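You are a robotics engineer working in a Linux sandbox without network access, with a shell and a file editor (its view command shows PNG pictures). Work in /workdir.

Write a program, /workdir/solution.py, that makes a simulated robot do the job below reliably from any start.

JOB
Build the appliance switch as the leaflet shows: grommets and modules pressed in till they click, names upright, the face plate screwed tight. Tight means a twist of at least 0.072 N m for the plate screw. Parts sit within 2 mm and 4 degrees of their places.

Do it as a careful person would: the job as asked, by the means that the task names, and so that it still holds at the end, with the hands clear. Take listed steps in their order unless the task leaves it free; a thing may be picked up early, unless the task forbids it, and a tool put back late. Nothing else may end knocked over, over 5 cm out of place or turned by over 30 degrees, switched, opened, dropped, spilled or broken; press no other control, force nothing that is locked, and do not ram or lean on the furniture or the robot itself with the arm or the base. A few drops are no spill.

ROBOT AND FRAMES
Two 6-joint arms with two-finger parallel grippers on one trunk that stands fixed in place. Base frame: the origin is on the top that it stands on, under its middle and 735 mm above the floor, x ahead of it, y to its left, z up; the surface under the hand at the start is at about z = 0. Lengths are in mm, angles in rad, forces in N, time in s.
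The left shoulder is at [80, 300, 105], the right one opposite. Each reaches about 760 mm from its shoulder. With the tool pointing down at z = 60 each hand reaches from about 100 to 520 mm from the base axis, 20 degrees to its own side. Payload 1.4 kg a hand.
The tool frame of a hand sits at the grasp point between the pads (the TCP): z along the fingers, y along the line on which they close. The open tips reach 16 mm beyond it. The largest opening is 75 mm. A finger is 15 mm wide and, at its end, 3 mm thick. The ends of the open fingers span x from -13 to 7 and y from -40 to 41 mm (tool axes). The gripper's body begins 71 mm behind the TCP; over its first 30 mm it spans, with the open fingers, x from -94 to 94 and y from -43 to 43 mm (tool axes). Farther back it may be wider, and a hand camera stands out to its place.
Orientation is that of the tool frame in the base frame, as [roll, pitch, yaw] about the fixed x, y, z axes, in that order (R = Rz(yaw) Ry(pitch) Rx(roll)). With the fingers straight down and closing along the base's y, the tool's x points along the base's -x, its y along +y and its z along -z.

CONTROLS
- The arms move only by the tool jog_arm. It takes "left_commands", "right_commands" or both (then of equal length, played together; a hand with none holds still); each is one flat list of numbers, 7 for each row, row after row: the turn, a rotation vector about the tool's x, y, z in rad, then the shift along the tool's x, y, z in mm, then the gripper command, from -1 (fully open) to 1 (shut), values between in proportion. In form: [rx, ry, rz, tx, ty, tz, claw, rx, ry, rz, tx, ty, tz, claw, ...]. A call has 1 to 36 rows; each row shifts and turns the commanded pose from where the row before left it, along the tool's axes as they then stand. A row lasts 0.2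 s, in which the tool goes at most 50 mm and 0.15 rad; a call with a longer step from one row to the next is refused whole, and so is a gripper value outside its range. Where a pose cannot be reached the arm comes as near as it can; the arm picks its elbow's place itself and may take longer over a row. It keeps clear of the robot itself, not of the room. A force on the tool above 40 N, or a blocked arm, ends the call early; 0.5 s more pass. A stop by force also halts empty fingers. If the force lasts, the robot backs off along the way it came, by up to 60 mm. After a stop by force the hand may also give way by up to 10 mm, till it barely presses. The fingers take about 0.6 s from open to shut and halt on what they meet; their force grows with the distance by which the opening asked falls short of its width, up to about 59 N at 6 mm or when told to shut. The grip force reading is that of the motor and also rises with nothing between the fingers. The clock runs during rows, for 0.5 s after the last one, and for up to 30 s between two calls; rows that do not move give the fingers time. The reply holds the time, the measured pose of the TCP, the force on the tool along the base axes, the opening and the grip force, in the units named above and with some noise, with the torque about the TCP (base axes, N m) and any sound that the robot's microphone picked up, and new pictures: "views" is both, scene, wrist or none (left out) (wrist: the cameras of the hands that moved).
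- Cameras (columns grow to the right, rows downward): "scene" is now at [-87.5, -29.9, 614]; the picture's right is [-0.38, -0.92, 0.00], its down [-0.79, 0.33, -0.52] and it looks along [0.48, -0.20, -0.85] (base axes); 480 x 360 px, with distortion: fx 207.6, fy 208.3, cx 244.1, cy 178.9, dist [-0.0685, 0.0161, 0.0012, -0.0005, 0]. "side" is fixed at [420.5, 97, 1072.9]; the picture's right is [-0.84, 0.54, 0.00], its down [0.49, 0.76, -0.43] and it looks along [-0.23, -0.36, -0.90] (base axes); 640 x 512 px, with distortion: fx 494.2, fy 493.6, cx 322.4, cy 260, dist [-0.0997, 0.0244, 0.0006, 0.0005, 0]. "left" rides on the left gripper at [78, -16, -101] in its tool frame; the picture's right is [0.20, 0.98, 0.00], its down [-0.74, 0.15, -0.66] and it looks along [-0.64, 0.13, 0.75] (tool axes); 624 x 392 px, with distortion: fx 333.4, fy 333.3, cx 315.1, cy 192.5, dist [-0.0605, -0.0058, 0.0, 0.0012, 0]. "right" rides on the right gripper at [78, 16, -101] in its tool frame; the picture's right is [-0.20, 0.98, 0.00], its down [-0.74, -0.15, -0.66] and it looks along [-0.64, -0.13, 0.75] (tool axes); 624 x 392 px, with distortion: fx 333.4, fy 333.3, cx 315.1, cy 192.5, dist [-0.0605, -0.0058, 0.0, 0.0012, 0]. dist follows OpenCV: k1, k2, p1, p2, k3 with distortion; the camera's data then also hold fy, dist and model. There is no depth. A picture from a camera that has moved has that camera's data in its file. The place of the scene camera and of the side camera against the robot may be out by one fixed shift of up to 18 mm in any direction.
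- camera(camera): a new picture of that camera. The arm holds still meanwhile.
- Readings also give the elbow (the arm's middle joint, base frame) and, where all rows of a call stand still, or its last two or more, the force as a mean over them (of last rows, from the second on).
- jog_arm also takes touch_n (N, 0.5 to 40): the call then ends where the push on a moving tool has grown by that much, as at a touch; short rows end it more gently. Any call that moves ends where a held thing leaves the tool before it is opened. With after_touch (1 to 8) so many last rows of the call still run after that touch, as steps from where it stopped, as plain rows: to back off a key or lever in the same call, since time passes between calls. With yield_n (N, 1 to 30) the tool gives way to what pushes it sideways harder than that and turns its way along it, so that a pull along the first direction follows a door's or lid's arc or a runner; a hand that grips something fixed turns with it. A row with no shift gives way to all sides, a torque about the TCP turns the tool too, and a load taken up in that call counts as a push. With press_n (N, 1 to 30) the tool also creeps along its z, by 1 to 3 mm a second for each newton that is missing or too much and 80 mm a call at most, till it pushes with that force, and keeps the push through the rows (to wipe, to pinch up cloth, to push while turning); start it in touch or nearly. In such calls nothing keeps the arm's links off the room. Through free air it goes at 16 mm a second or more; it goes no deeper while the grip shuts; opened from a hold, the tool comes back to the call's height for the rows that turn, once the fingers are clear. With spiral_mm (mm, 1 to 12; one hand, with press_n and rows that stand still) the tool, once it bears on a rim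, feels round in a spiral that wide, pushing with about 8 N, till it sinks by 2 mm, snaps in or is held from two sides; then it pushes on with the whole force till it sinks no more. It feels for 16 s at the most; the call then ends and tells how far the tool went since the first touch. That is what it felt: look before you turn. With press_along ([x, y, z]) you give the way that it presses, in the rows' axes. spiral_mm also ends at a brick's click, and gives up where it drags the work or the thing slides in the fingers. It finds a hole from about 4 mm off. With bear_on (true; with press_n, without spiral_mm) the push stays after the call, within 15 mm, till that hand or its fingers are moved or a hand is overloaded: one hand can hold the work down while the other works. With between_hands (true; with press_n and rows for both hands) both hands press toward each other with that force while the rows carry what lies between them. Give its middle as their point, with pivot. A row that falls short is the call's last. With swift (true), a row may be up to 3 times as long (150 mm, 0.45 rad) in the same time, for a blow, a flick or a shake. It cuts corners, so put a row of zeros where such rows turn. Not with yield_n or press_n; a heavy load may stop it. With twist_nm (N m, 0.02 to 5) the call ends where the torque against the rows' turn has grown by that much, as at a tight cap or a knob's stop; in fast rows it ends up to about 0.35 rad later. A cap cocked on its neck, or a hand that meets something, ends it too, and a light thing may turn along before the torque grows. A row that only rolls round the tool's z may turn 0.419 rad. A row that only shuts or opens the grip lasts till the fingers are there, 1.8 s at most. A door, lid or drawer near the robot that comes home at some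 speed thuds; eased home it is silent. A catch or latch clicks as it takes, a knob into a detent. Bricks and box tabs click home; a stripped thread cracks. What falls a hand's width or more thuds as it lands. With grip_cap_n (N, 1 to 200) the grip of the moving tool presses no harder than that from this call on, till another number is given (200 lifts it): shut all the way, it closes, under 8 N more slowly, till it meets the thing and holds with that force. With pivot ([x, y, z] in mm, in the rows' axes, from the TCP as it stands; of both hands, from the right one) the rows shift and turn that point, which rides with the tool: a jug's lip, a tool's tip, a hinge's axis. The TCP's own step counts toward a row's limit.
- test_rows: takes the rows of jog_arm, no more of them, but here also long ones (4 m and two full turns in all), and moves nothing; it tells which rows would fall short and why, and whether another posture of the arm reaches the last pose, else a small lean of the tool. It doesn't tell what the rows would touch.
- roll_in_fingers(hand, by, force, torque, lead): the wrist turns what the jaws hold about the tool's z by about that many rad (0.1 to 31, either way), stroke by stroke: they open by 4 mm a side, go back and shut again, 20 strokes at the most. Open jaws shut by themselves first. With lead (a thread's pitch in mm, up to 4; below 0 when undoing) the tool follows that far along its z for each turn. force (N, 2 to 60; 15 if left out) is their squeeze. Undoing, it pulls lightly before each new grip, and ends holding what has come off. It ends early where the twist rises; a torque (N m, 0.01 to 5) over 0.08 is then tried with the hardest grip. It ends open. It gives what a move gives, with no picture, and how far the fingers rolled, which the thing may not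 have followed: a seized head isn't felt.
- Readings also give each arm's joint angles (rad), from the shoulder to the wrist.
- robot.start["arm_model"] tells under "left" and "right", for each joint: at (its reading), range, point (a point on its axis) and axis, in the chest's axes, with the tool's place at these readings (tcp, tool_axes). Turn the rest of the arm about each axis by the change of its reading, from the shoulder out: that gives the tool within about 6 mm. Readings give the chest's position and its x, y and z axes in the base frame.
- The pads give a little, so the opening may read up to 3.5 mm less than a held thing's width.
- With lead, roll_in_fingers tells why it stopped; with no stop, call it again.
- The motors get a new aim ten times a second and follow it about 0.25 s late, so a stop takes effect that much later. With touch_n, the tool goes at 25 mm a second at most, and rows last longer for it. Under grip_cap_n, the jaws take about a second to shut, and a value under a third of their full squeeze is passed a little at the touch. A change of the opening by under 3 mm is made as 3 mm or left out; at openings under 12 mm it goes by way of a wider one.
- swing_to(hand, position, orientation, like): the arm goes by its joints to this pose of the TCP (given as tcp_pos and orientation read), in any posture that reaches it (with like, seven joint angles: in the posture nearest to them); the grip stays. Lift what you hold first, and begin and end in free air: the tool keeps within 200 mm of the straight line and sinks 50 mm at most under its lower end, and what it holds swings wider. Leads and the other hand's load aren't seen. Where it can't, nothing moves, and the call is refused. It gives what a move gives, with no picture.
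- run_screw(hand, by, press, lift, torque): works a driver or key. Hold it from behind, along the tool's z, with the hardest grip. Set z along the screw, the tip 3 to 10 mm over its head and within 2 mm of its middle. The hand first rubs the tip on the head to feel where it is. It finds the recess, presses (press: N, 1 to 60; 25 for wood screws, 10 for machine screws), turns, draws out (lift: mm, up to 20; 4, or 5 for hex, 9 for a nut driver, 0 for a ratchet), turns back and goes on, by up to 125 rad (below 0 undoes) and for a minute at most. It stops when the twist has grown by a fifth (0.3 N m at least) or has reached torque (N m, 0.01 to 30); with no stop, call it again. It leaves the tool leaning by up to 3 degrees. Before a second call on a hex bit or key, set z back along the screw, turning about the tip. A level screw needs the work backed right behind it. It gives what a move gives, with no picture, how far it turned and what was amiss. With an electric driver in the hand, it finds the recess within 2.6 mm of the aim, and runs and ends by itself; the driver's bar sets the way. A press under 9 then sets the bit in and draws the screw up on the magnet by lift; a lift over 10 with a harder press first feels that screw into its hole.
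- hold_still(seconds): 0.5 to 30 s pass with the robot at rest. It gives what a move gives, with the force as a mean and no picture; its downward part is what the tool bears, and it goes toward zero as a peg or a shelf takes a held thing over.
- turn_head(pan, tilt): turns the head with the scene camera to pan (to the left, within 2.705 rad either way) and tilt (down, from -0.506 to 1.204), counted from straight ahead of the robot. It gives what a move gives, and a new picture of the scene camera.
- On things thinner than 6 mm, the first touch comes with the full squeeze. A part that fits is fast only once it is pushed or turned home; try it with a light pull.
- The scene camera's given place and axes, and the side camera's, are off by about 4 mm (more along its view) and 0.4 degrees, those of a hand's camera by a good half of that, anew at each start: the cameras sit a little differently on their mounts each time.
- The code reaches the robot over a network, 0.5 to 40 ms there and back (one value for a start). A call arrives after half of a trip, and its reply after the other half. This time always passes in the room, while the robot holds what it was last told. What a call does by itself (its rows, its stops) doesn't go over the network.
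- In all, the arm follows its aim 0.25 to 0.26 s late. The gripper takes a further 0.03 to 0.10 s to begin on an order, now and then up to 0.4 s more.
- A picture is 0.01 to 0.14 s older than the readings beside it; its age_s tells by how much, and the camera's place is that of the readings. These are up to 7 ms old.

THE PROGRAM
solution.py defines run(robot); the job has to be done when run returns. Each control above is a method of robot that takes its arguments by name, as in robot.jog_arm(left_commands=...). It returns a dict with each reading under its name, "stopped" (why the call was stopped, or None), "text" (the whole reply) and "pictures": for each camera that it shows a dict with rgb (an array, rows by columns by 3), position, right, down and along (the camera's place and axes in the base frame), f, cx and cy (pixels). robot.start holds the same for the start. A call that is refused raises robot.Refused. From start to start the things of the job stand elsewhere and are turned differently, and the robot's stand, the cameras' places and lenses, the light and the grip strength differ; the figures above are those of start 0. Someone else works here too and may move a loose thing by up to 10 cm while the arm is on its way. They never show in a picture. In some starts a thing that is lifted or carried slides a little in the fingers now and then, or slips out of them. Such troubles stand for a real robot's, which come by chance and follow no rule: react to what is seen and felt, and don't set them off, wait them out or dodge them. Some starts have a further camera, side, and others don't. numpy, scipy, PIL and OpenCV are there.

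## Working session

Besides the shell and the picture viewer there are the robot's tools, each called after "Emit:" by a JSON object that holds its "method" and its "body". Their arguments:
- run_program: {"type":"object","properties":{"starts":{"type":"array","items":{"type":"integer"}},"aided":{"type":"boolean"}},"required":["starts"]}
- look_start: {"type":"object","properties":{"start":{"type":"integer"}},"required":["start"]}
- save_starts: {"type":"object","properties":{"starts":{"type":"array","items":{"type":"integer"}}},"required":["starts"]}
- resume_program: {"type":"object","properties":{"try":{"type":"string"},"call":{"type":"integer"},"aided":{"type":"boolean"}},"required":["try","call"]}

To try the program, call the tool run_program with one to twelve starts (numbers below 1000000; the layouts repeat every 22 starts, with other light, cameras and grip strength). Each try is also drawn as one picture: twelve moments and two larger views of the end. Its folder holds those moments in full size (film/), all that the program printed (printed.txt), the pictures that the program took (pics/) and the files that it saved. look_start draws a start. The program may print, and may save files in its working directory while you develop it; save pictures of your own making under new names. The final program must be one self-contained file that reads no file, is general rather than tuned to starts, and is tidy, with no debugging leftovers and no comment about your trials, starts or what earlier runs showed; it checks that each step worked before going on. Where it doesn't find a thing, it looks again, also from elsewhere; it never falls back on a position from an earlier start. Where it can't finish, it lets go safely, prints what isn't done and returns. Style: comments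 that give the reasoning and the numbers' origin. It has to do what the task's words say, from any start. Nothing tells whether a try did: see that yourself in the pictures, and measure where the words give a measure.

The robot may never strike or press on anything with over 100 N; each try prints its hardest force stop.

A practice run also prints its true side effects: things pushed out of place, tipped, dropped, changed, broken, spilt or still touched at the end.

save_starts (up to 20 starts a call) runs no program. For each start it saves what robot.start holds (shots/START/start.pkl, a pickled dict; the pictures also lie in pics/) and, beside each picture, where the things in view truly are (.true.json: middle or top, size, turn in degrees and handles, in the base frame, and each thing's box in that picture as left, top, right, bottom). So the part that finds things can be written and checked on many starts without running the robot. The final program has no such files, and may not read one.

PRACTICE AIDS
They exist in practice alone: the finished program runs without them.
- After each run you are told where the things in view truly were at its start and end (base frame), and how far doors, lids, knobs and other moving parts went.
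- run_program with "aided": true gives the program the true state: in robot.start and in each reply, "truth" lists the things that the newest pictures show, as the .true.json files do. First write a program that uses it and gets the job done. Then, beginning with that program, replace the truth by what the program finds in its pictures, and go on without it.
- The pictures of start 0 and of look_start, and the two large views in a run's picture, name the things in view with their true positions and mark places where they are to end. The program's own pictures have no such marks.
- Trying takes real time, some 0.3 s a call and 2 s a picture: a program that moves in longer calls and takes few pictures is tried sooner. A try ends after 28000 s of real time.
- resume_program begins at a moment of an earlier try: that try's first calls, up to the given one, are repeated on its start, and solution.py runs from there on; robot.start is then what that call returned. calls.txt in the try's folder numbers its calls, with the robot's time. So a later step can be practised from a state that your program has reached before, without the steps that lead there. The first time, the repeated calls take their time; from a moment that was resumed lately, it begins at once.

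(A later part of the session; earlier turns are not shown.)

Emit:
{"method": "run_program", "body": {"starts": [108,110,111,114,115,117,118,120,121,122,123], "aided": true}}

```text
start 108: the program ran to its end; ended at 3331 s after 1697 calls; force stops 1, the hardest at 41 N; side effects: none; picture: runs/045_start108/film.png
truly, at the start (base frame, mm): grid yoke middle [175.0, -88.0, 22.0], turned -90.0 degrees; grid yoke middle [253.0, -89.0, 22.0], turned -90.0 degrees; face plate middle [380.0, -90.0, 22.0], turned -90.0 degrees; cable grommet middle [429.0, -449.0, 8.0], turned -112.0 degrees; cable grommet middle [425.0, -506.0, 8.0], turned -115.0 degrees; oven switch module middle [187.0, -419.0, 17.0], turned -90.0 degrees; hob switch module middle [182.0, -543.0, 17.0], turned -102.0 degrees; hood switch module middle [302.0, -652.0, 17.0], turned -104.0 degrees; boiling tap switch module middle [233.0, -470.0, 17.0], turned -90.0 degrees; fridge switch module middle [143.0, -593.0, 17.0], turned -107.0 degrees; freezer switch module middle [308.0, -516.0, 17.0], turned -104.0 degrees; dishwasher switch module middle [117.0, -418.0, 17.0], turned -105.0 degrees; wine cooler switch module middle [305.0, -440.0, 17.0], turned -94.0 degrees; leg socket middle [356.0, 243.0, 28.0], turned -90.0 degrees; levelling foot middle [465.0, 243.0, 21.0], turned -90.0 degrees; socket block middle [310.0, 243.0, 9.0], turned -90.0 degrees
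truly, at the end (base frame, mm): grid yoke middle [320.0, -304.0, 52.0], turned -90.0 degrees; grid yoke middle [384.0, -304.0, 52.0], turned -90.0 degrees; face plate middle [352.0, -304.0, 64.0], turned -90.0 degrees; cable grommet middle [364.0, -276.0, 23.0], turned -172.0 degrees; cable grommet middle [364.0, -331.0, 23.0], turned -23.0 degrees; oven switch module middle [384.0, -263.0, 56.0], turned -90.0 degrees; hob switch module middle [384.0, -290.0, 55.0], turned -90.0 degrees; hood switch module middle [384.0, -317.0, 55.0], turned -90.0 degrees; boiling tap switch module middle [384.0, -344.0, 56.0], turned -90.0 degrees; fridge switch module middle [320.0, -263.0, 56.0], turned -90.0 degrees; freezer switch module middle [320.0, -290.0, 56.0], turned -90.0 degrees; dishwasher switch module middle [320.0, -317.0, 56.0], turned -90.0 degrees; wine cooler switch module middle [321.0, -344.0, 55.0], turned -90.0 degrees; leg socket middle [356.0, 243.0, 28.0], turned -90.0 degrees; levelling foot middle [465.0, 243.0, 21.0], turned -90.0 degrees; socket block middle [310.0, 243.0, 9.0], turned -90.0 degrees
truly, parts that move: way bar (green end pushed in: it drives in; red: o slides from -5 (shut) to 5 (open) mm: 5 at the start, 5 to 5 on the way, 5 at the end; electric cross screwdriver shaft turns from 0 (shut) to 360 (open) degrees: -0 at the start, -0 to -0 on the way, -0 at the end
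left screw: the box was not where it had been
experiment
The switch is built.

start 110: the program ran to its end; ended at 3047 s after 1557 calls; force stops 1, the hardest at 40 N; side effects: none; picture: runs/045_start110/film.png
truly, at the start (base frame, mm): grid yoke middle [147.0, -56.0, 22.0], turned -100.0 degrees; grid yoke middle [224.0, -70.0, 22.0], turned -100.0 degrees; face plate middle [349.0, -92.0, 22.0], turned -100.0 degrees; cable grommet middle [335.0, -464.0, 8.0], turned -77.0 degrees; cable grommet middle [274.0, -518.0, 8.0], turned -63.0 degrees; oven switch module middle [326.0, -525.0, 17.0], turned -88.0 degrees; hob switch module middle [182.0, -574.0, 17.0], turned -104.0 degrees; hood switch module middle [322.0, -610.0, 17.0], turned -99.0 degrees; boiling tap switch module middle [181.0, -350.0, 17.0], turned -89.0 degrees; fridge switch module middle [234.0, -668.0, 17.0], turned -106.0 degrees; freezer switch module middle [253.0, -584.0, 17.0], turned -104.0 degrees; dishwasher switch module middle [178.0, -419.0, 17.0], turned -100.0 degrees; wine cooler switch module middle [255.0, -462.0, 17.0], turned -103.0 degrees; leg socket middle [356.0, 243.0, 28.0], turned -90.0 degrees; levelling foot middle [465.0, 243.0, 21.0], turned -90.0 degrees; socket block middle [310.0, 243.0, 9.0], turned -90.0 degrees
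truly, at the end (base frame, mm): grid yoke middle [319.0, -293.0, 52.0], turned -90.0 degrees; grid yoke middle [384.0, -293.0, 52.0], turned -90.0 degrees; face plate middle [351.0, -293.0, 64.0], turned -90.0 degrees; cable grommet middle [363.0, -265.0, 23.0], turned -137.0 degrees; cable grommet middle [363.0, -321.0, 23.0], turned 57.0 degrees; oven switch module middle [384.0, -252.0, 56.0], turned -91.0 degrees; hob switch module middle [384.0, -279.0, 55.0], turned -90.0 degrees; hood switch module middle [384.0, -306.0, 56.0], turned -91.0 degrees; boiling tap switch module middle [383.0, -333.0, 55.0], turned -90.0 degrees; fridge switch module middle [319.0, -252.0, 56.0], turned -91.0 degrees; freezer switch module middle [320.0, -279.0, 55.0], turned -91.0 degrees; dishwasher switch module middle [319.0, -306.0, 55.0], turned -91.0 degrees; wine cooler switch module middle [319.0, -333.0, 56.0], turned -91.0 degrees; leg socket middle [356.0, 243.0, 28.0], turned -90.0 degrees; levelling foot middle [465.0, 243.0, 21.0], turned -90.0 degrees; socket block middle [310.0, 243.0, 9.0], turned -90.0 degrees
truly, parts that move: way bar (green end pushed in: it drives in; red: o slides from -5 (shut) to 5 (open) mm: 5 at the start, 5 to 5 on the way, 5 at the end; electric cross screwdriver shaft turns from 0 (shut) to 360 (open) degrees: -0 at the start, -0 to -0 on the way, -0 at the end
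face plate: stopped in row 5 (right hand): the held thing left the tool; the commanded pose is now the measured one
right screw: the fingers shut to 0.0 mm, which is no screw's head
right screw: the fingers shut to 0.0 mm, which is no screw's head
experiment
The switch is built.

start 111: the program ran to its end; ended at 3601 s after 1776 calls; force stops 1, the hardest at 40 N; side effects: none; picture: runs/045_start111/film.png
truly, at the start (base frame, mm): grid yoke middle [234.0, -94.0, 22.0], turned -91.0 degrees; grid yoke middle [312.0, -96.0, 22.0], turned -91.0 degrees; face plate middle [439.0, -99.0, 22.0], turned -91.0 degrees; cable grommet middle [363.0, -447.0, 8.0], turned -115.0 degrees; cable grommet middle [390.0, -538.0, 8.0], turned -60.0 degrees; oven switch module middle [304.0, -522.0, 17.0], turned -82.0 degrees; hob switch module middle [170.0, -509.0, 17.0], turned -85.0 degrees; hood switch module middle [340.0, -665.0, 17.0], turned -89.0 degrees; boiling tap switch module middle [193.0, -451.0, 17.0], turned -56.0 degrees; fridge switch module middle [112.0, -559.0, 17.0], turned -108.0 degrees; freezer switch module middle [325.0, -614.0, 17.0], turned -70.0 degrees; dishwasher switch module middle [243.0, -533.0, 17.0], turned -92.0 degrees; wine cooler switch module middle [272.0, -456.0, 17.0], turned -85.0 degrees; leg socket middle [356.0, 243.0, 28.0], turned -90.0 degrees; levelling foot middle [465.0, 243.0, 21.0], turned -90.0 degrees; socket block middle [310.0, 243.0, 9.0], turned -90.0 degrees
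truly, at the end (base frame, mm): grid yoke middle [320.0, -293.0, 52.0], turned -90.0 degrees; grid yoke middle [383.0, -293.0, 52.0], turned -90.0 degrees; face plate middle [352.0, -294.0, 64.0], turned -91.0 degrees; cable grommet middle [364.0, -265.0, 23.0], turned -175.0 degrees; cable grommet middle [364.0, -321.0, 23.0], turned -1.0 degrees; oven switch module middle [384.0, -253.0, 55.0], turned -90.0 degrees; hob switch module middle [383.0, -280.0, 55.0], turned -90.0 degrees; hood switch module middle [383.0, -307.0, 55.0], turned -91.0 degrees; boiling tap switch module middle [383.0, -334.0, 55.0], turned -90.0 degrees; fridge switch module middle [321.0, -252.0, 55.0], turned -91.0 degrees; freezer switch module middle [320.0, -279.0, 55.0], turned -91.0 degrees; dishwasher switch module middle [320.0, -306.0, 55.0], turned -91.0 degrees; wine cooler switch module middle [320.0, -333.0, 55.0], turned -91.0 degrees; leg socket middle [356.0, 243.0, 28.0], turned -90.0 degrees; levelling foot middle [465.0, 243.0, 21.0], turned -90.0 degrees; socket block middle [310.0, 243.0, 9.0], turned -90.0 degrees
truly, parts that move: way bar (green end pushed in: it drives in; red: o slides from -5 (shut) to 5 (open) mm: 5 at the start, 5 to 5 on the way, 5 at the end; electric cross screwdriver shaft turns from 0 (shut) to 360 (open) degrees: -0 at the start, -0 to -0 on the way, -0 at the end
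experiment
The switch is built.

start 114: the program ran to its end; ended at 3444 s after 1690 calls; force stops 1, the hardest at 40 N; side effects: none; picture: runs/045_start114/film.png
truly, at the start (base frame, mm): grid yoke middle [157.0, -119.0, 22.0], turned -82.0 degrees; grid yoke middle [234.0, -109.0, 22.0], turned -82.0 degrees; face plate middle [360.0, -91.0, 22.0], turned -82.0 degrees; cable grommet middle [390.0, -454.0, 8.0], turned -69.0 degrees; cable grommet middle [379.0, -519.0, 8.0], turned -90.0 degrees; oven switch module middle [329.0, -518.0, 17.0], turned -103.0 degrees; hob switch module middle [154.0, -497.0, 17.0], turned -74.0 degrees; hood switch module middle [398.0, -641.0, 17.0], turned -88.0 degrees; boiling tap switch module middle [189.0, -418.0, 17.0], turned -124.0 degrees; fridge switch module middle [242.0, -577.0, 17.0], turned -85.0 degrees; freezer switch module middle [358.0, -586.0, 17.0], turned -66.0 degrees; dishwasher switch module middle [250.0, -451.0, 17.0], turned -87.0 degrees; wine cooler switch module middle [322.0, -449.0, 17.0], turned -100.0 degrees; leg socket middle [356.0, 243.0, 28.0], turned -90.0 degrees; levelling foot middle [465.0, 243.0, 21.0], turned -90.0 degrees; socket block middle [310.0, 243.0, 9.0], turned -90.0 degrees
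truly, at the end (base frame, mm): grid yoke middle [326.0, -367.0, 52.0], turned -79.0 degrees; grid yoke middle [389.0, -354.0, 52.0], turned -78.0 degrees; face plate middle [358.0, -361.0, 64.0], turned -79.0 degrees; cable grommet middle [364.0, -330.0, 23.0], turned -117.0 degrees; cable grommet middle [375.0, -385.0, 23.0], turned 43.0 degrees; oven switch module middle [381.0, -314.0, 55.0], turned -79.0 degrees; hob switch module middle [387.0, -341.0, 55.0], turned -79.0 degrees; hood switch module middle [392.0, -367.0, 55.0], turned -79.0 degrees; boiling tap switch module middle [397.0, -393.0, 55.0], turned -78.0 degrees; fridge switch module middle [319.0, -327.0, 56.0], turned -79.0 degrees; freezer switch module middle [324.0, -354.0, 56.0], turned -78.0 degrees; dishwasher switch module middle [329.0, -380.0, 55.0], turned -79.0 degrees; wine cooler switch module middle [334.0, -407.0, 55.0], turned -79.0 degrees; leg socket middle [356.0, 243.0, 28.0], turned -90.0 degrees; levelling foot middle [465.0, 243.0, 21.0], turned -90.0 degrees; socket block middle [310.0, 243.0, 9.0], turned -90.0 degrees
truly, parts that move: way bar (green end pushed in: it drives in; red: o slides from -5 (shut) to 5 (open) mm: 5 at the start, 5 to 5 on the way, 5 at the end; electric cross screwdriver shaft turns from 0 (shut) to 360 (open) degrees: -0 at the start, -0 to -0 on the way, -0 at the end
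fridge module: the module has shifted in the fingers
fridge module: the box was not where it had been
experiment
The switch is built.

start 115: the program ran to its end; ended at 3325 s after 1673 calls; force stops 0; side effects: none; picture: runs/045_start115/film.png
truly, at the start (base frame, mm): grid yoke middle [165.0, -57.0, 22.0], turned -98.0 degrees; grid yoke middle [242.0, -69.0, 22.0], turned -98.0 degrees; face plate middle [368.0, -87.0, 22.0], turned -98.0 degrees; cable grommet middle [353.0, -442.0, 8.0], turned -98.0 degrees; cable grommet middle [398.0, -478.0, 8.0], turned -100.0 degrees; oven switch module middle [339.0, -499.0, 17.0], turned -96.0 degrees; hob switch module middle [142.0, -494.0, 17.0], turned -90.0 degrees; hood switch module middle [360.0, -675.0, 17.0], turned -99.0 degrees; boiling tap switch module middle [169.0, -426.0, 17.0], turned -109.0 degrees; fridge switch module middle [302.0, -640.0, 17.0], turned -98.0 degrees; freezer switch module middle [317.0, -578.0, 17.0], turned -75.0 degrees; dishwasher switch module middle [252.0, -548.0, 17.0], turned -69.0 degrees; wine cooler switch module middle [293.0, -448.0, 17.0], turned -78.0 degrees; leg socket middle [356.0, 243.0, 28.0], turned -90.0 degrees; levelling foot middle [465.0, 243.0, 21.0], turned -90.0 degrees; socket block middle [310.0, 243.0, 9.0], turned -90.0 degrees
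truly, at the end (base frame, mm): grid yoke middle [320.0, -292.0, 52.0], turned -90.0 degrees; grid yoke middle [384.0, -292.0, 52.0], turned -91.0 degrees; face plate middle [352.0, -293.0, 64.0], turned -90.0 degrees; cable grommet middle [364.0, -264.0, 23.0], turned -159.0 degrees; cable grommet middle [364.0, -320.0, 23.0], turned 20.0 degrees; oven switch module middle [384.0, -251.0, 55.0], turned -90.0 degrees; hob switch module middle [384.0, -278.0, 55.0], turned -90.0 degrees; hood switch module middle [384.0, -305.0, 55.0], turned -91.0 degrees; boiling tap switch module middle [384.0, -332.0, 55.0], turned -90.0 degrees; fridge switch module middle [320.0, -251.0, 56.0], turned -90.0 degrees; freezer switch module middle [320.0, -278.0, 55.0], turned -91.0 degrees; dishwasher switch module middle [319.0, -305.0, 55.0], turned -91.0 degrees; wine cooler switch module middle [320.0, -332.0, 55.0], turned -90.0 degrees; leg socket middle [356.0, 243.0, 28.0], turned -90.0 degrees; levelling foot middle [465.0, 243.0, 21.0], turned -90.0 degrees; socket block middle [310.0, 243.0, 9.0], turned -90.0 degrees
truly, parts that move: way bar (green end pushed in: it drives in; red: o slides from -5 (shut) to 5 (open) mm: 5 at the start, 5 to 5 on the way, 5 at the end
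experiment
The switch is built.

start 117: the program ran to its end; ended at 3810 s after 1948 calls; force stops 0; side effects: none; picture: runs/045_start117/film.png
truly, at the start (base frame, mm): grid yoke middle [178.0, -97.0, 22.0], turned -87.0 degrees; grid yoke middle [255.0, -92.0, 22.0], turned -87.0 degrees; face plate middle [382.0, -85.0, 22.0], turned -87.0 degrees; cable grommet middle [398.0, -461.0, 8.0], turned -95.0 degrees; cable grommet middle [390.0, -513.0, 8.0], turned -90.0 degrees; oven switch module middle [341.0, -517.0, 17.0], turned -95.0 degrees; hob switch module middle [213.0, -575.0, 17.0], turned -91.0 degrees; hood switch module middle [378.0, -608.0, 17.0], turned -68.0 degrees; boiling tap switch module middle [186.0, -368.0, 17.0], turned -83.0 degrees; fridge switch module middle [272.0, -643.0, 17.0], turned -129.0 degrees; freezer switch module middle [312.0, -590.0, 17.0], turned -95.0 degrees; dishwasher switch module middle [185.0, -501.0, 17.0], turned -100.0 degrees; wine cooler switch module middle [293.0, -457.0, 17.0], turned -73.0 degrees; leg socket middle [356.0, 243.0, 28.0], turned -90.0 degrees; levelling foot middle [465.0, 243.0, 21.0], turned -90.0 degrees; socket block middle [310.0, 243.0, 9.0], turned -90.0 degrees
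truly, at the end (base frame, mm): grid yoke middle [320.0, -293.0, 52.0], turned -90.0 degrees; grid yoke middle [384.0, -293.0, 52.0], turned -90.0 degrees; face plate middle [352.0, -294.0, 64.0], turned -90.0 degrees; cable grommet middle [364.0, -265.0, 23.0], turned -156.0 degrees; cable grommet middle [364.0, -321.0, 23.0], turned -30.0 degrees; oven switch module middle [384.0, -253.0, 56.0], turned -90.0 degrees; hob switch module middle [384.0, -280.0, 55.0], turned -91.0 degrees; hood switch module middle [384.0, -307.0, 55.0], turned -90.0 degrees; boiling tap switch module middle [384.0, -334.0, 55.0], turned -90.0 degrees; fridge switch module middle [320.0, -252.0, 56.0], turned -90.0 degrees; freezer switch module middle [320.0, -279.0, 55.0], turned -91.0 degrees; dishwasher switch module middle [320.0, -306.0, 56.0], turned -91.0 degrees; wine cooler switch module middle [320.0, -333.0, 55.0], turned -91.0 degrees; leg socket middle [356.0, 243.0, 28.0], turned -90.0 degrees; levelling foot middle [465.0, 243.0, 21.0], turned -90.0 degrees; socket block middle [310.0, 243.0, 9.0], turned -90.0 degrees
truly, parts that move: way bar (green end pushed in: it drives in; red: o slides from -5 (shut) to 5 (open) mm: 5 at the start, 5 to 5 on the way, 5 at the end; electric cross screwdriver shaft turns from 0 (shut) to 360 (open) degrees: -0 at the start, -0 to -0 on the way, -0 at the end
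experiment
The switch is built.

start 118: the program ran to its end; ended at 4381 s after 2011 calls; force stops 0; side effects: none; picture: runs/045_start118/film.png
truly, at the start (base frame, mm): grid yoke middle [214.0, -59.0, 22.0], turned -98.0 degrees; grid yoke middle [291.0, -69.0, 22.0], turned -98.0 degrees; face plate middle [417.0, -86.0, 22.0], turned -98.0 degrees; cable grommet middle [408.0, -469.0, 8.0], turned -92.0 degrees; cable grommet middle [408.0, -520.0, 8.0], turned -114.0 degrees; oven switch module middle [342.0, -519.0, 17.0], turned -84.0 degrees; hob switch module middle [252.0, -569.0, 17.0], turned -63.0 degrees; hood switch module middle [353.0, -667.0, 17.0], turned -121.0 degrees; boiling tap switch module middle [159.0, -365.0, 17.0], turned -84.0 degrees; fridge switch module middle [143.0, -602.0, 17.0], turned -75.0 degrees; freezer switch module middle [399.0, -580.0, 17.0], turned -96.0 degrees; dishwasher switch module middle [179.0, -505.0, 17.0], turned -68.0 degrees; wine cooler switch module middle [297.0, -466.0, 17.0], turned -111.0 degrees; plate screw middle [475.0, -546.0, 21.0], turned -72.0 degrees; leg socket middle [356.0, 243.0, 28.0], turned -90.0 degrees; levelling foot middle [465.0, 243.0, 21.0], turned -90.0 degrees
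truly, at the end (base frame, mm): grid yoke middle [390.0, -292.0, 52.0], turned -90.0 degrees; grid yoke middle [326.0, -292.0, 52.0], turned -90.0 degrees; face plate middle [358.0, -292.0, 64.0], turned -91.0 degrees; cable grommet middle [370.0, -263.0, 23.0], turned -153.0 degrees; cable grommet middle [370.0, -319.0, 23.0], turned 8.0 degrees; oven switch module middle [390.0, -251.0, 56.0], turned -90.0 degrees; hob switch module middle [390.0, -278.0, 56.0], turned -90.0 degrees; hood switch module middle [390.0, -305.0, 56.0], turned -90.0 degrees; boiling tap switch module middle [390.0, -332.0, 56.0], turned -90.0 degrees; fridge switch module middle [327.0, -252.0, 56.0], turned -90.0 degrees; freezer switch module middle [326.0, -278.0, 55.0], turned -90.0 degrees; dishwasher switch module middle [326.0, -305.0, 56.0], turned -91.0 degrees; wine cooler switch module middle [326.0, -332.0, 56.0], turned -90.0 degrees; plate screw middle [480.0, -549.0, 30.0], turned -56.0 degrees; leg socket middle [356.0, 243.0, 28.0], turned -90.0 degrees; levelling foot middle [465.0, 243.0, 21.0], turned -90.0 degrees
truly, parts that move: way bar (green end pushed in: it drives in; red: o slides from -5 (shut) to 5 (open) mm: 5 at the start, 5 to 5 on the way, 5 at the end; electric cross screwdriver shaft turns from 0 (shut) to 360 (open) degrees: -0 at the start, -0 to -0 on the way, -0 at the end
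tap module: the module is not where it was seen
tap module: the module is not where it was seen
left screw: it keeps standing on the rim
right screw: it keeps standing on the rim
right screw: it keeps standing on the rim
right screw: it keeps standing on the rim
right screw: it keeps standing on the rim
right screw: it keeps standing on the rim
right screw: it keeps standing on the rim
right screw: it keeps standing on the rim
right screw: it keeps standing on the rim
right screw: it keeps standing on the rim
right screw: it keeps standing on the rim
right screw: it keeps standing on the rim
right screw: row 1 steps farther than a row can; nothing moved
On the way up: row 1 steps farther than a row can; nothing moved
On the way up: row 1 steps farther than a row can; nothing moved
Stopped: right screw: given up. Not done: right screw, tightening.

start 120: the program ran to its end; ended at 3214 s after 1652 calls; force stops 0; side effects: none; picture: runs/045_start120/film.png
truly, at the start (base frame, mm): grid yoke middle [169.0, -83.0, 22.0], turned -87.0 degrees; grid yoke middle [247.0, -79.0, 22.0], turned -87.0 degrees; face plate middle [374.0, -73.0, 22.0], turned -87.0 degrees; cable grommet middle [388.0, -456.0, 8.0], turned -105.0 degrees; cable grommet middle [389.0, -528.0, 8.0], turned -102.0 degrees; oven switch module middle [298.0, -515.0, 17.0], turned -58.0 degrees; hob switch module middle [169.0, -540.0, 17.0], turned -110.0 degrees; hood switch module middle [338.0, -675.0, 17.0], turned -103.0 degrees; boiling tap switch module middle [185.0, -420.0, 17.0], turned -109.0 degrees; fridge switch module middle [237.0, -579.0, 17.0], turned -121.0 degrees; freezer switch module middle [357.0, -604.0, 17.0], turned -73.0 degrees; dishwasher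 switch module middle [227.0, -484.0, 17.0], turned -88.0 degrees; wine cooler switch module middle [306.0, -442.0, 17.0], turned -89.0 degrees; leg socket middle [356.0, 243.0, 28.0], turned -90.0 degrees; levelling foot middle [465.0, 243.0, 21.0], turned -90.0 degrees; socket block middle [310.0, 243.0, 9.0], turned -90.0 degrees
truly, at the end (base frame, mm): grid yoke middle [320.0, -293.0, 52.0], turned -91.0 degrees; grid yoke middle [384.0, -293.0, 52.0], turned -91.0 degrees; face plate middle [351.0, -293.0, 64.0], turned -90.0 degrees; cable grommet middle [364.0, -265.0, 23.0], turned -129.0 degrees; cable grommet middle [364.0, -321.0, 23.0], turned 18.0 degrees; oven switch module middle [384.0, -253.0, 55.0], turned -91.0 degrees; hob switch module middle [384.0, -280.0, 55.0], turned -91.0 degrees; hood switch module middle [384.0, -307.0, 55.0], turned -91.0 degrees; boiling tap switch module middle [384.0, -334.0, 55.0], turned -90.0 degrees; fridge switch module middle [320.0, -252.0, 55.0], turned -91.0 degrees; freezer switch module middle [320.0, -279.0, 55.0], turned -91.0 degrees; dishwasher switch module middle [320.0, -306.0, 55.0], turned -91.0 degrees; wine cooler switch module middle [319.0, -333.0, 55.0], turned -91.0 degrees; leg socket middle [356.0, 243.0, 28.0], turned -90.0 degrees; levelling foot middle [465.0, 243.0, 21.0], turned -90.0 degrees; socket block middle [310.0, 243.0, 9.0], turned -90.0 degrees
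left grommet: the grommet is not where it was seen
experiment
The switch is built.

start 121: the program ran to its end; ended at 3320 s after 1697 calls; force stops 2, the hardest at 40 N; side effects: none; picture: runs/045_start121/film.png
truly, at the start (base frame, mm): grid yoke middle [187.0, -98.0, 22.0], turned -90.0 degrees; grid yoke middle [265.0, -99.0, 22.0], turned -90.0 degrees; face plate middle [392.0, -100.0, 22.0], turned -90.0 degrees; cable grommet middle [352.0, -447.0, 8.0], turned -85.0 degrees; cable grommet middle [392.0, -528.0, 8.0], turned -83.0 degrees; oven switch module middle [307.0, -511.0, 17.0], turned -77.0 degrees; hob switch module middle [256.0, -575.0, 17.0], turned -85.0 degrees; hood switch module middle [393.0, -592.0, 17.0], turned -103.0 degrees; boiling tap switch module middle [182.0, -467.0, 17.0], turned -78.0 degrees; fridge switch module middle [208.0, -647.0, 17.0], turned -94.0 degrees; freezer switch module middle [335.0, -571.0, 17.0], turned -101.0 degrees; dishwasher switch module middle [220.0, -517.0, 17.0], turned -80.0 degrees; wine cooler switch module middle [272.0, -445.0, 17.0], turned -82.0 degrees; leg socket middle [356.0, 243.0, 28.0], turned -90.0 degrees; levelling foot middle [465.0, 243.0, 21.0], turned -90.0 degrees; socket block middle [310.0, 243.0, 9.0], turned -90.0 degrees
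truly, at the end (base frame, mm): grid yoke middle [319.0, -292.0, 52.0], turned -91.0 degrees; grid yoke middle [383.0, -293.0, 52.0], turned -91.0 degrees; face plate middle [352.0, -293.0, 64.0], turned -91.0 degrees; cable grommet middle [364.0, -265.0, 23.0], turned -145.0 degrees; cable grommet middle [363.0, -321.0, 23.0], turned 38.0 degrees; oven switch module middle [384.0, -252.0, 56.0], turned -91.0 degrees; hob switch module middle [383.0, -279.0, 55.0], turned -90.0 degrees; hood switch module middle [383.0, -306.0, 55.0], turned -91.0 degrees; boiling tap switch module middle [383.0, -333.0, 55.0], turned -90.0 degrees; fridge switch module middle [319.0, -252.0, 56.0], turned -91.0 degrees; freezer switch module middle [319.0, -279.0, 55.0], turned -91.0 degrees; dishwasher switch module middle [319.0, -306.0, 56.0], turned -91.0 degrees; wine cooler switch module middle [318.0, -333.0, 56.0], turned -91.0 degrees; leg socket middle [356.0, 243.0, 28.0], turned -90.0 degrees; levelling foot middle [465.0, 243.0, 21.0], turned -90.0 degrees; socket block middle [310.0, 243.0, 9.0], turned -90.0 degrees
truly, parts that move: way bar (green end pushed in: it drives in; red: o slides from -5 (shut) to 5 (open) mm: 5 at the start, 5 to 5 on the way, 5 at the end
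right screw: the fingers shut to 0.0 mm, which is no screw's head
experiment
The switch is built.

start 122: the program ran to its end; ended at 3201 s after 1596 calls; force stops 2, the hardest at 40 N; side effects: none; picture: runs/045_start122/film.png
truly, at the start (base frame, mm): grid yoke middle [228.0, -92.0, 22.0], turned -89.0 degrees; grid yoke middle [306.0, -90.0, 22.0], turned -89.0 degrees; face plate middle [433.0, -87.0, 22.0], turned -89.0 degrees; cable grommet middle [398.0, -465.0, 8.0], turned -94.0 degrees; cable grommet middle [395.0, -511.0, 8.0], turned -94.0 degrees; oven switch module middle [198.0, -372.0, 17.0], turned -93.0 degrees; hob switch module middle [127.0, -530.0, 17.0], turned -81.0 degrees; hood switch module middle [354.0, -639.0, 17.0], turned -70.0 degrees; boiling tap switch module middle [182.0, -450.0, 17.0], turned -62.0 degrees; fridge switch module middle [216.0, -604.0, 17.0], turned -51.0 degrees; freezer switch module middle [337.0, -512.0, 17.0], turned -79.0 degrees; dishwasher switch module middle [292.0, -562.0, 17.0], turned -75.0 degrees; wine cooler switch module middle [311.0, -443.0, 17.0], turned -88.0 degrees; leg socket middle [356.0, 243.0, 28.0], turned -90.0 degrees; levelling foot middle [465.0, 243.0, 21.0], turned -90.0 degrees; socket block middle [310.0, 243.0, 9.0], turned -90.0 degrees
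truly, at the end (base frame, mm): grid yoke middle [320.0, -293.0, 52.0], turned -91.0 degrees; grid yoke middle [384.0, -294.0, 52.0], turned -91.0 degrees; face plate middle [352.0, -294.0, 64.0], turned -91.0 degrees; cable grommet middle [364.0, -266.0, 23.0], turned -155.0 degrees; cable grommet middle [363.0, -322.0, 23.0], turned -36.0 degrees; oven switch module middle [384.0, -253.0, 55.0], turned -91.0 degrees; hob switch module middle [384.0, -280.0, 56.0], turned -91.0 degrees; hood switch module middle [384.0, -307.0, 56.0], turned -91.0 degrees; boiling tap switch module middle [383.0, -334.0, 56.0], turned -91.0 degrees; fridge switch module middle [321.0, -253.0, 56.0], turned -91.0 degrees; freezer switch module middle [320.0, -280.0, 56.0], turned -91.0 degrees; dishwasher switch module middle [320.0, -307.0, 56.0], turned -91.0 degrees; wine cooler switch module middle [320.0, -334.0, 55.0], turned -91.0 degrees; leg socket middle [356.0, 243.0, 28.0], turned -90.0 degrees; levelling foot middle [465.0, 243.0, 21.0], turned -90.0 degrees; socket block middle [310.0, 243.0, 9.0], turned -90.0 degrees
truly, parts that move: way bar (green end pushed in: it drives in; red: o slides from -5 (shut) to 5 (open) mm: 5 at the start, 5 to 5 on the way, 5 at the end; electric cross screwdriver shaft turns from 0 (shut) to 360 (open) degrees: -0 at the start, -0 to -0 on the way, -0 at the end
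experiment
The switch is built.

start 123: the program ran to its end; ended at 1234 s after 715 calls; force stops 0; side effects: none; picture: runs/045_start123/film.png
truly, at the start (base frame, mm): grid yoke middle [162.0, -90.0, 22.0], turned -87.0 degrees; grid yoke middle [240.0, -86.0, 22.0], turned -87.0 degrees; face plate middle [366.0, -81.0, 22.0], turned -87.0 degrees; cable grommet middle [340.0, -466.0, 8.0], turned -124.0 degrees; cable grommet middle [435.0, -510.0, 8.0], turned -122.0 degrees; oven switch module middle [336.0, -518.0, 17.0], turned -82.0 degrees; hob switch module middle [142.0, -519.0, 17.0], turned -64.0 degrees; hood switch module middle [318.0, -637.0, 17.0], turned -78.0 degrees; boiling tap switch module middle [183.0, -373.0, 17.0], turned -88.0 degrees; fridge switch module middle [191.0, -595.0, 17.0], turned -99.0 degrees; freezer switch module middle [294.0, -583.0, 17.0], turned -75.0 degrees; dishwasher switch module middle [279.0, -532.0, 17.0], turned -89.0 degrees; wine cooler switch module middle [254.0, -480.0, 17.0], turned -114.0 degrees; leg socket middle [356.0, 243.0, 28.0], turned -90.0 degrees; levelling foot middle [465.0, 243.0, 21.0], turned -90.0 degrees; socket block middle [310.0, 243.0, 9.0], turned -90.0 degrees
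truly, at the end (base frame, mm): grid yoke middle [323.0, -295.0, 52.0], turned -90.0 degrees; grid yoke middle [387.0, -295.0, 52.0], turned -90.0 degrees; face plate middle [366.0, -81.0, 22.0], turned -87.0 degrees; cable grommet middle [367.0, -267.0, 23.0], turned 176.0 degrees; cable grommet middle [367.0, -323.0, 23.0], turned -32.0 degrees; oven switch module middle [336.0, -518.0, 17.0], turned -82.0 degrees; hob switch module middle [172.0, -561.0, 12.0], turned -68.0 degrees; hood switch module middle [387.0, -308.0, 56.0], turned -91.0 degrees; boiling tap switch module middle [387.0, -335.0, 56.0], turned -91.0 degrees; fridge switch module middle [191.0, -595.0, 17.0], turned -99.0 degrees; freezer switch module middle [294.0, -583.0, 17.0], turned -75.0 degrees; dishwasher switch module middle [279.0, -532.0, 17.0], turned -89.0 degrees; wine cooler switch module middle [254.0, -480.0, 17.0], turned -114.0 degrees; leg socket middle [356.0, 243.0, 28.0], turned -90.0 degrees; levelling foot middle [465.0, 243.0, 21.0], turned -90.0 degrees; socket block middle [310.0, 243.0, 9.0], turned -90.0 degrees
top yoke: the yoke has shifted in the fingers
hob module: stopped in row 4 (right hand): the held thing left the tool; the commanded pose is now the measured one
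hob module: no module is to be found
hob module: no module is to be found
hob module: no module is to be found
hob module: no module is to be found
hob module: no module is to be found
hob module: no module is to be found
hob module: no module is to be found
hob module: no module is to be found
hob module: no module is to be found
hob module: no module is to be found
hob module: no module is to be found
Stopped: hob module: given up. Not done: hob module, oven module, wine module, dishes module, freezer module, fridge module, face plate, left screw, right screw, tightening.
```

```bash
cd /workdir && grep -h touch runs/045_*/notes.txt | head -0; for d in runs/045_*; do echo "$d $(grep touch $d/notes.txt | sed -E 's/.*screw ([-0-9.]+) \[(.*)\] seen ([0-9.]+).*/[\2]/' | awk '{printf "%s ", $NF}' | tr -d ']') | $(grep touch $d/notes.txt | sed -E 's/.* seen ([0-9.]+).*/\1/' | uniq | tr '\n' ' ')"; done; grep -n "force on the tool\|exp failed" runs/045_*/notes.txt | cut -c1-330
```

```text
runs/045_start108 67.92 67.84 67.17 67.55 67.19 67.36  | 68.96 68.97 
runs/045_start110 69.13 68.88  67.19 67.12 67.01  | 68.83 70.32 
runs/045_start111 66.37 66.68 66.93 67.05 66.82   | 67.88 68.81 
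runs/045_start114 71.41 69.63 67.17 67.21 69.54 66.86  | 69.62 68.55 
runs/045_start115 67.51 69.58 67.75 67.37 67.42 67.42  | 68.70 70.85 
runs/045_start117 67.52 67.43 67.76 67.53  67.64  | 68.04 70.19 
runs/045_start118  | 
runs/045_start120 67.71  68.37 67.19 67.13 67.21  | 68.64 68.81 
runs/045_start121  67.52 67.38  68.17 67.33  | 69.08 69.27 
runs/045_start122   67.13 67.31 71.08 67.11  | 69.13 69.25 
runs/045_start123  | 
runs/045_start108/notes.txt:436:[1062 v173 2115s]   !! send stopped in row 1 (right hand): the force on the tool passed its limit at 41 N (the readings are from after the stop); the commanded pose is now the me
runs/045_start108/notes.txt:437:[1063 v173 2116s] exp twist 1.80 [[-0.5, -0.5, 70.2], [0.4, -0.9, 73.4], [0.4, -0.9, 73.4], [0.4, -0.9, 73.3]] [('grip', 'stopped in row 1 (right hand): the force on the tool passed its limit at 41 N (the reading'), ('stroke', 'no grip')]
runs/045_start110/notes.txt:479:[1381 v161 2686s]   !! send stopped in row 4 (right hand): the force on the tool passed its limit at 40 N (the readings are from after the stop); the commanded pose is now the me
runs/045_start110/notes.txt:480:[1382 v161 2687s] exp twist 1.80 [[0.1, 0.6, 70.0], [1.0, 0.5, 70.0], [2.4, -0.1, 74.0], [2.3, -0.3, 73.9]] [('stroke', 'stopped in row 4 (right hand): the force on the tool passed its limit at 40 N (the reading')]
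runs/045_start111/notes.txt:487:[1169 v192 2366s]   !! send stopped in row 1 (right hand): the force on the tool passed its limit at 40 N (the readings are from after the stop); the commanded pose is now the me
runs/045_start111/notes.txt:488:[1170 v192 2366s] exp slip 1.00 [[0.3, 0.1, 70.1], [0.6, 0.3, 72.2], [0.6, 0.3, 72.2], [0.3, 0.8, 72.1]] [('grip', 'stopped in row 1 (right hand): the force on the tool passed its limit at 40 N (the reading'), ('stroke', 'no grip')]
runs/045_start114/notes.txt:457:[1116 v182 2267s]   !! send stopped in row 4 (right hand): the force on the tool passed its limit at 40 N (the readings are from after the stop); the commanded pose is now the me
runs/045_start114/notes.txt:458:[1117 v182 2268s] exp twist 1.80 [[-0.4, 0.2, 70.0], [0.1, 0.2, 70.1], [2.6, 0.5, 73.9], [2.4, 0.8, 73.8]] [('stroke', 'stopped in row 4 (right hand): the force on the tool passed its limit at 40 N (the reading')]
runs/045_start121/notes.txt:459:[1222 v169 2455s]   !! send stopped in row 3 (right hand): the force on the tool passed its limit at 40 N (the readings are from after the stop); the commanded pose is now the me
runs/045_start121/notes.txt:460:[1223 v169 2456s] exp slip 1.80 [[0.6, -0.2, 69.4], [-0.3, -0.0, 70.3], [-0.2, 0.1, 73.8], [-0.3, 0.0, 73.7]] [('stroke', 'stopped in row 3 (right hand): the force on the tool passed its limit at 40 N (the reading')]
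runs/045_start121/notes.txt:498:[1429 v171 2824s]   !! send stopped in row 1 (right hand): the force on the tool passed its limit at 40 N (the readings are from after the stop); the commanded pose is now the me
runs/045_start121/notes.txt:499:[1430 v171 2825s] exp slip 1.80 [[-0.7, -0.3, 70.8], [-0.9, 0.5, 73.0], [-0.9, 0.5, 73.0], [-0.7, -0.1, 72.9]] [('grip', 'stopped in row 1 (right hand): the force on the tool passed its limit at 40 N (the reading'), ('stroke', 'no grip')]
runs/045_start122/notes.txt:491:[1446 v167 2880s]   !! send stopped in row 4 (right hand): the force on the tool passed its limit at 40 N (the readings are from after the stop); the commanded pose is now the me
runs/045_start122/notes.txt:492:[1447 v167 2881s] exp slip 1.80 [[-0.1, 0.9, 70.3], [0.3, 1.1, 70.3], [2.4, 0.3, 72.5], [2.2, 0.4, 72.3]] [('stroke', 'stopped in row 4 (right hand): the force on the tool passed its limit at 40 N (the reading')]
runs/045_start122/notes.txt:525:[1591 v169 3190s]   !! send stopped in row 3 (right hand): the force on the tool passed its limit at 40 N (the readings are from after the stop); the commanded pose is now the me
runs/045_start122/notes.txt:526:[1592 v169 3191s] exp slip 1.80 [[0.1, 0.4, 70.3], [0.1, 0.4, 70.4], [0.4, -2.0, 73.5], [0.4, -1.6, 73.5]] [('stroke', 'stopped in row 3 (right hand): the force on the tool passed its limit at 40 N (the reading')]
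```

```bash
cd /workdir && cat > t91.py <<'E'
import pickle,glob,numpy as np,sys
np.set_printoptions(suppress=True,precision=1,linewidth=220)
def tr(r):
    t=r.get('truth') or []
    return t['things'] if isinstance(t,dict) else t
R=[]
for f in sorted(glob.glob(sys.argv[1]+'/exp.pkl')):
    E=pickle.load(open(f,'rb')); L=pickle.load(open(f.replace('exp.pkl','log.pkl'),'rb'))['log']
    for e in E:
        if e['kind']!='stroke' or len(e['T'])<4: continue
        P=np.array([T[:3,3]-e['hole'][:3,3]*[1,1,0]-[0,0,15.5] for T in e['T']])
        def plate(c):
            x=[t for t in tr(L[c-1][2]) if t['name']=='face plate']
            return np.r_[x[0]['centre'],x[0]['yaw']] if x else np.full(4,np.nan)
        B=np.array([plate(c) for c in e['calls']])
        tb=' '.join(b for a,b in e['trouble'])
        R.append(dict(run=f[14:17],step=e['step'],h=e['h'],mode=e['mode'],P=P,B=B,tb=tb,calls=e['calls'],force='force on' in tb,twist='torque' in tb,left='left the tool' in tb,nogrip='no grip' in tb,
            o=[L[c-1][2]['right_opening'] for c in e['calls']],tq=[L[c-1][2]['right_torque'][2] for c in e['calls']],move=np.nanmax(np.linalg.norm(B[:,:2]-B[0,:2],axis=1))))
pickle.dump(R,open('expR.pkl','wb'))
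for mode in('twist','slip'):
    for h in (.2,1,1.8):
        r=[x for x in R if x['mode']==mode and x['h']==h]
        print(mode,h,len(r),{k:sum(x[k] for x in r) for k in('force','twist','left','nogrip')},'boxmove>1.5',sum(x['move']>1.5 for x in r),'z',np.percentile([x['P'][1,2] for x in r],[10,50,90]),np.percentile([x['P'][2,2] for x in r],[10,50,90]),'tq',np.percentile([x['tq'][2]*1e3 for x in r],[10,50,90]))
for x in R:
    if x['force'] or x['move']>1.5 or np.linalg.norm(x['P'][3,:2])>7: print(x['run'],x['step'][0],x['calls'][2],x['mode'],x['h'],x['P'].round(1).tolist(),x['o'],(x['B'][1:]-x['B'][0]).tolist(),x['tb'][:75])
E
python3 t91.py 'runs/045_*' 2>&1 | cut -c1-330
```

```text
twist 0.2 117 {'force': 0, 'twist': 101, 'left': 0, 'nogrip': 0} boxmove>1.5 0 z [67.6 68.1 68.5] [67.9 68.3 68.8] tq [-80. -30. 110.]
twist 1 113 {'force': 0, 'twist': 91, 'left': 8, 'nogrip': 2} boxmove>1.5 0 z [68.1 68.9 69.8] [68.5 68.9 69.9] tq [-80. -20.  86.]
twist 1.8 127 {'force': 3, 'twist': 61, 'left': 22, 'nogrip': 16} boxmove>1.5 0 z [68.9 69.8 71.8] [69.  69.8 73.9] tq [-60.   0. 150.]
slip 0.2 79 {'force': 0, 'twist': 0, 'left': 0, 'nogrip': 0} boxmove>1.5 0 z [67.5 67.9 68.4] [68.2 68.6 68.9] tq [100. 160. 232.]
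slip 1 144 {'force': 1, 'twist': 0, 'left': 3, 'nogrip': 4} boxmove>1.5 0 z [68.2 68.9 69.6] [68.6 69.1 69.8] tq [100. 170. 220.]
slip 1.8 165 {'force': 4, 'twist': 0, 'left': 25, 'nogrip': 15} boxmove>1.5 0 z [69.  69.7 70.6] [69.2 69.8 72.6] tq [  0. 130. 200.]
108 l 1062 twist 1.8 [[-0.5, -0.5, 70.2], [0.4, -0.9, 73.4], [0.4, -0.9, 73.4], [0.4, -0.9, 73.3]] [22.4, 0.0, 0.0, 22.0] [[0.0, 0.0, 0.0, 0.0], [0.0, 0.0, 0.0, 0.0], [0.0, 0.0, 0.0, 0.0]] stopped in row 1 (right hand): the force on the tool passed its limit at 41
110 r 1381 twist 1.8 [[0.1, 0.6, 70.0], [1.0, 0.5, 70.0], [2.4, -0.1, 74.0], [2.3, -0.3, 73.9]] [22.2, 7.4, 0.0, 22.1] [[0.0, 0.0, 0.0, 0.0], [0.0, 0.0, 0.0, 0.0], [0.0, 0.0, 0.0, 0.0]] stopped in row 4 (right hand): the force on the tool passed its limit at 40
111 l 1169 slip 1.0 [[0.3, 0.1, 70.1], [0.6, 0.3, 72.2], [0.6, 0.3, 72.2], [0.3, 0.8, 72.1]] [22.4, 0.0, 0.0, 22.0] [[0.0, 0.0, 0.0, 0.0], [0.0, 0.0, 0.0, 0.0], [0.0, 0.0, 0.0, 0.0]] stopped in row 1 (right hand): the force on the tool passed its limit at 40
114 l 1116 twist 1.8 [[-0.4, 0.2, 70.0], [0.1, 0.2, 70.1], [2.6, 0.5, 73.9], [2.4, 0.8, 73.8]] [21.9, 7.6, 0.0, 21.9] [[0.0, 0.0, 0.0, 0.0], [0.0, 0.0, 0.0, 0.0], [0.0, 0.0, 0.0, 0.0]] stopped in row 4 (right hand): the force on the tool passed its limit at 40
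121 l 1222 slip 1.8 [[0.6, -0.2, 69.4], [-0.3, -0.0, 70.3], [-0.2, 0.1, 73.8], [-0.3, 0.0, 73.7]] [22.4, 7.3, 0.0, 21.9] [[0.0, 0.0, 0.0, 0.0], [0.0, 0.0, 0.0, 0.0], [0.0, 0.0, 0.0, 0.0]] stopped in row 3 (right hand): the force on the tool passed its limit at 40
121 r 1429 slip 1.8 [[-0.7, -0.3, 70.8], [-0.9, 0.5, 73.0], [-0.9, 0.5, 73.0], [-0.7, -0.1, 72.9]] [22.4, 0.0, 0.0, 21.9] [[0.0, 0.0, 0.0, 0.0], [0.0, 0.0, 0.0, 0.0], [0.0, 0.0, 0.0, 0.0]] stopped in row 1 (right hand): the force on the tool passed its limit at 40
122 r 1446 slip 1.8 [[-0.1, 0.9, 70.3], [0.3, 1.1, 70.3], [2.4, 0.3, 72.5], [2.2, 0.4, 72.3]] [22.4, 7.5, 0.0, 22.0] [[0.0, 0.0, 0.0, 0.0], [0.0, 0.0, 0.0, 0.0], [0.0, 0.0, 0.0, 0.0]] stopped in row 4 (right hand): the force on the tool passed its limit at 40
122 r 1591 slip 1.8 [[0.1, 0.4, 70.3], [0.1, 0.4, 70.4], [0.4, -2.0, 73.5], [0.4, -1.6, 73.5]] [22.3, 7.5, 0.0, 22.0] [[0.0, 0.0, 0.0, 0.0], [0.0, 0.0, 0.0, 0.0], [0.0, 0.0, 0.0, 0.0]] stopped in row 3 (right hand): the force on the tool passed its limit at 40
```

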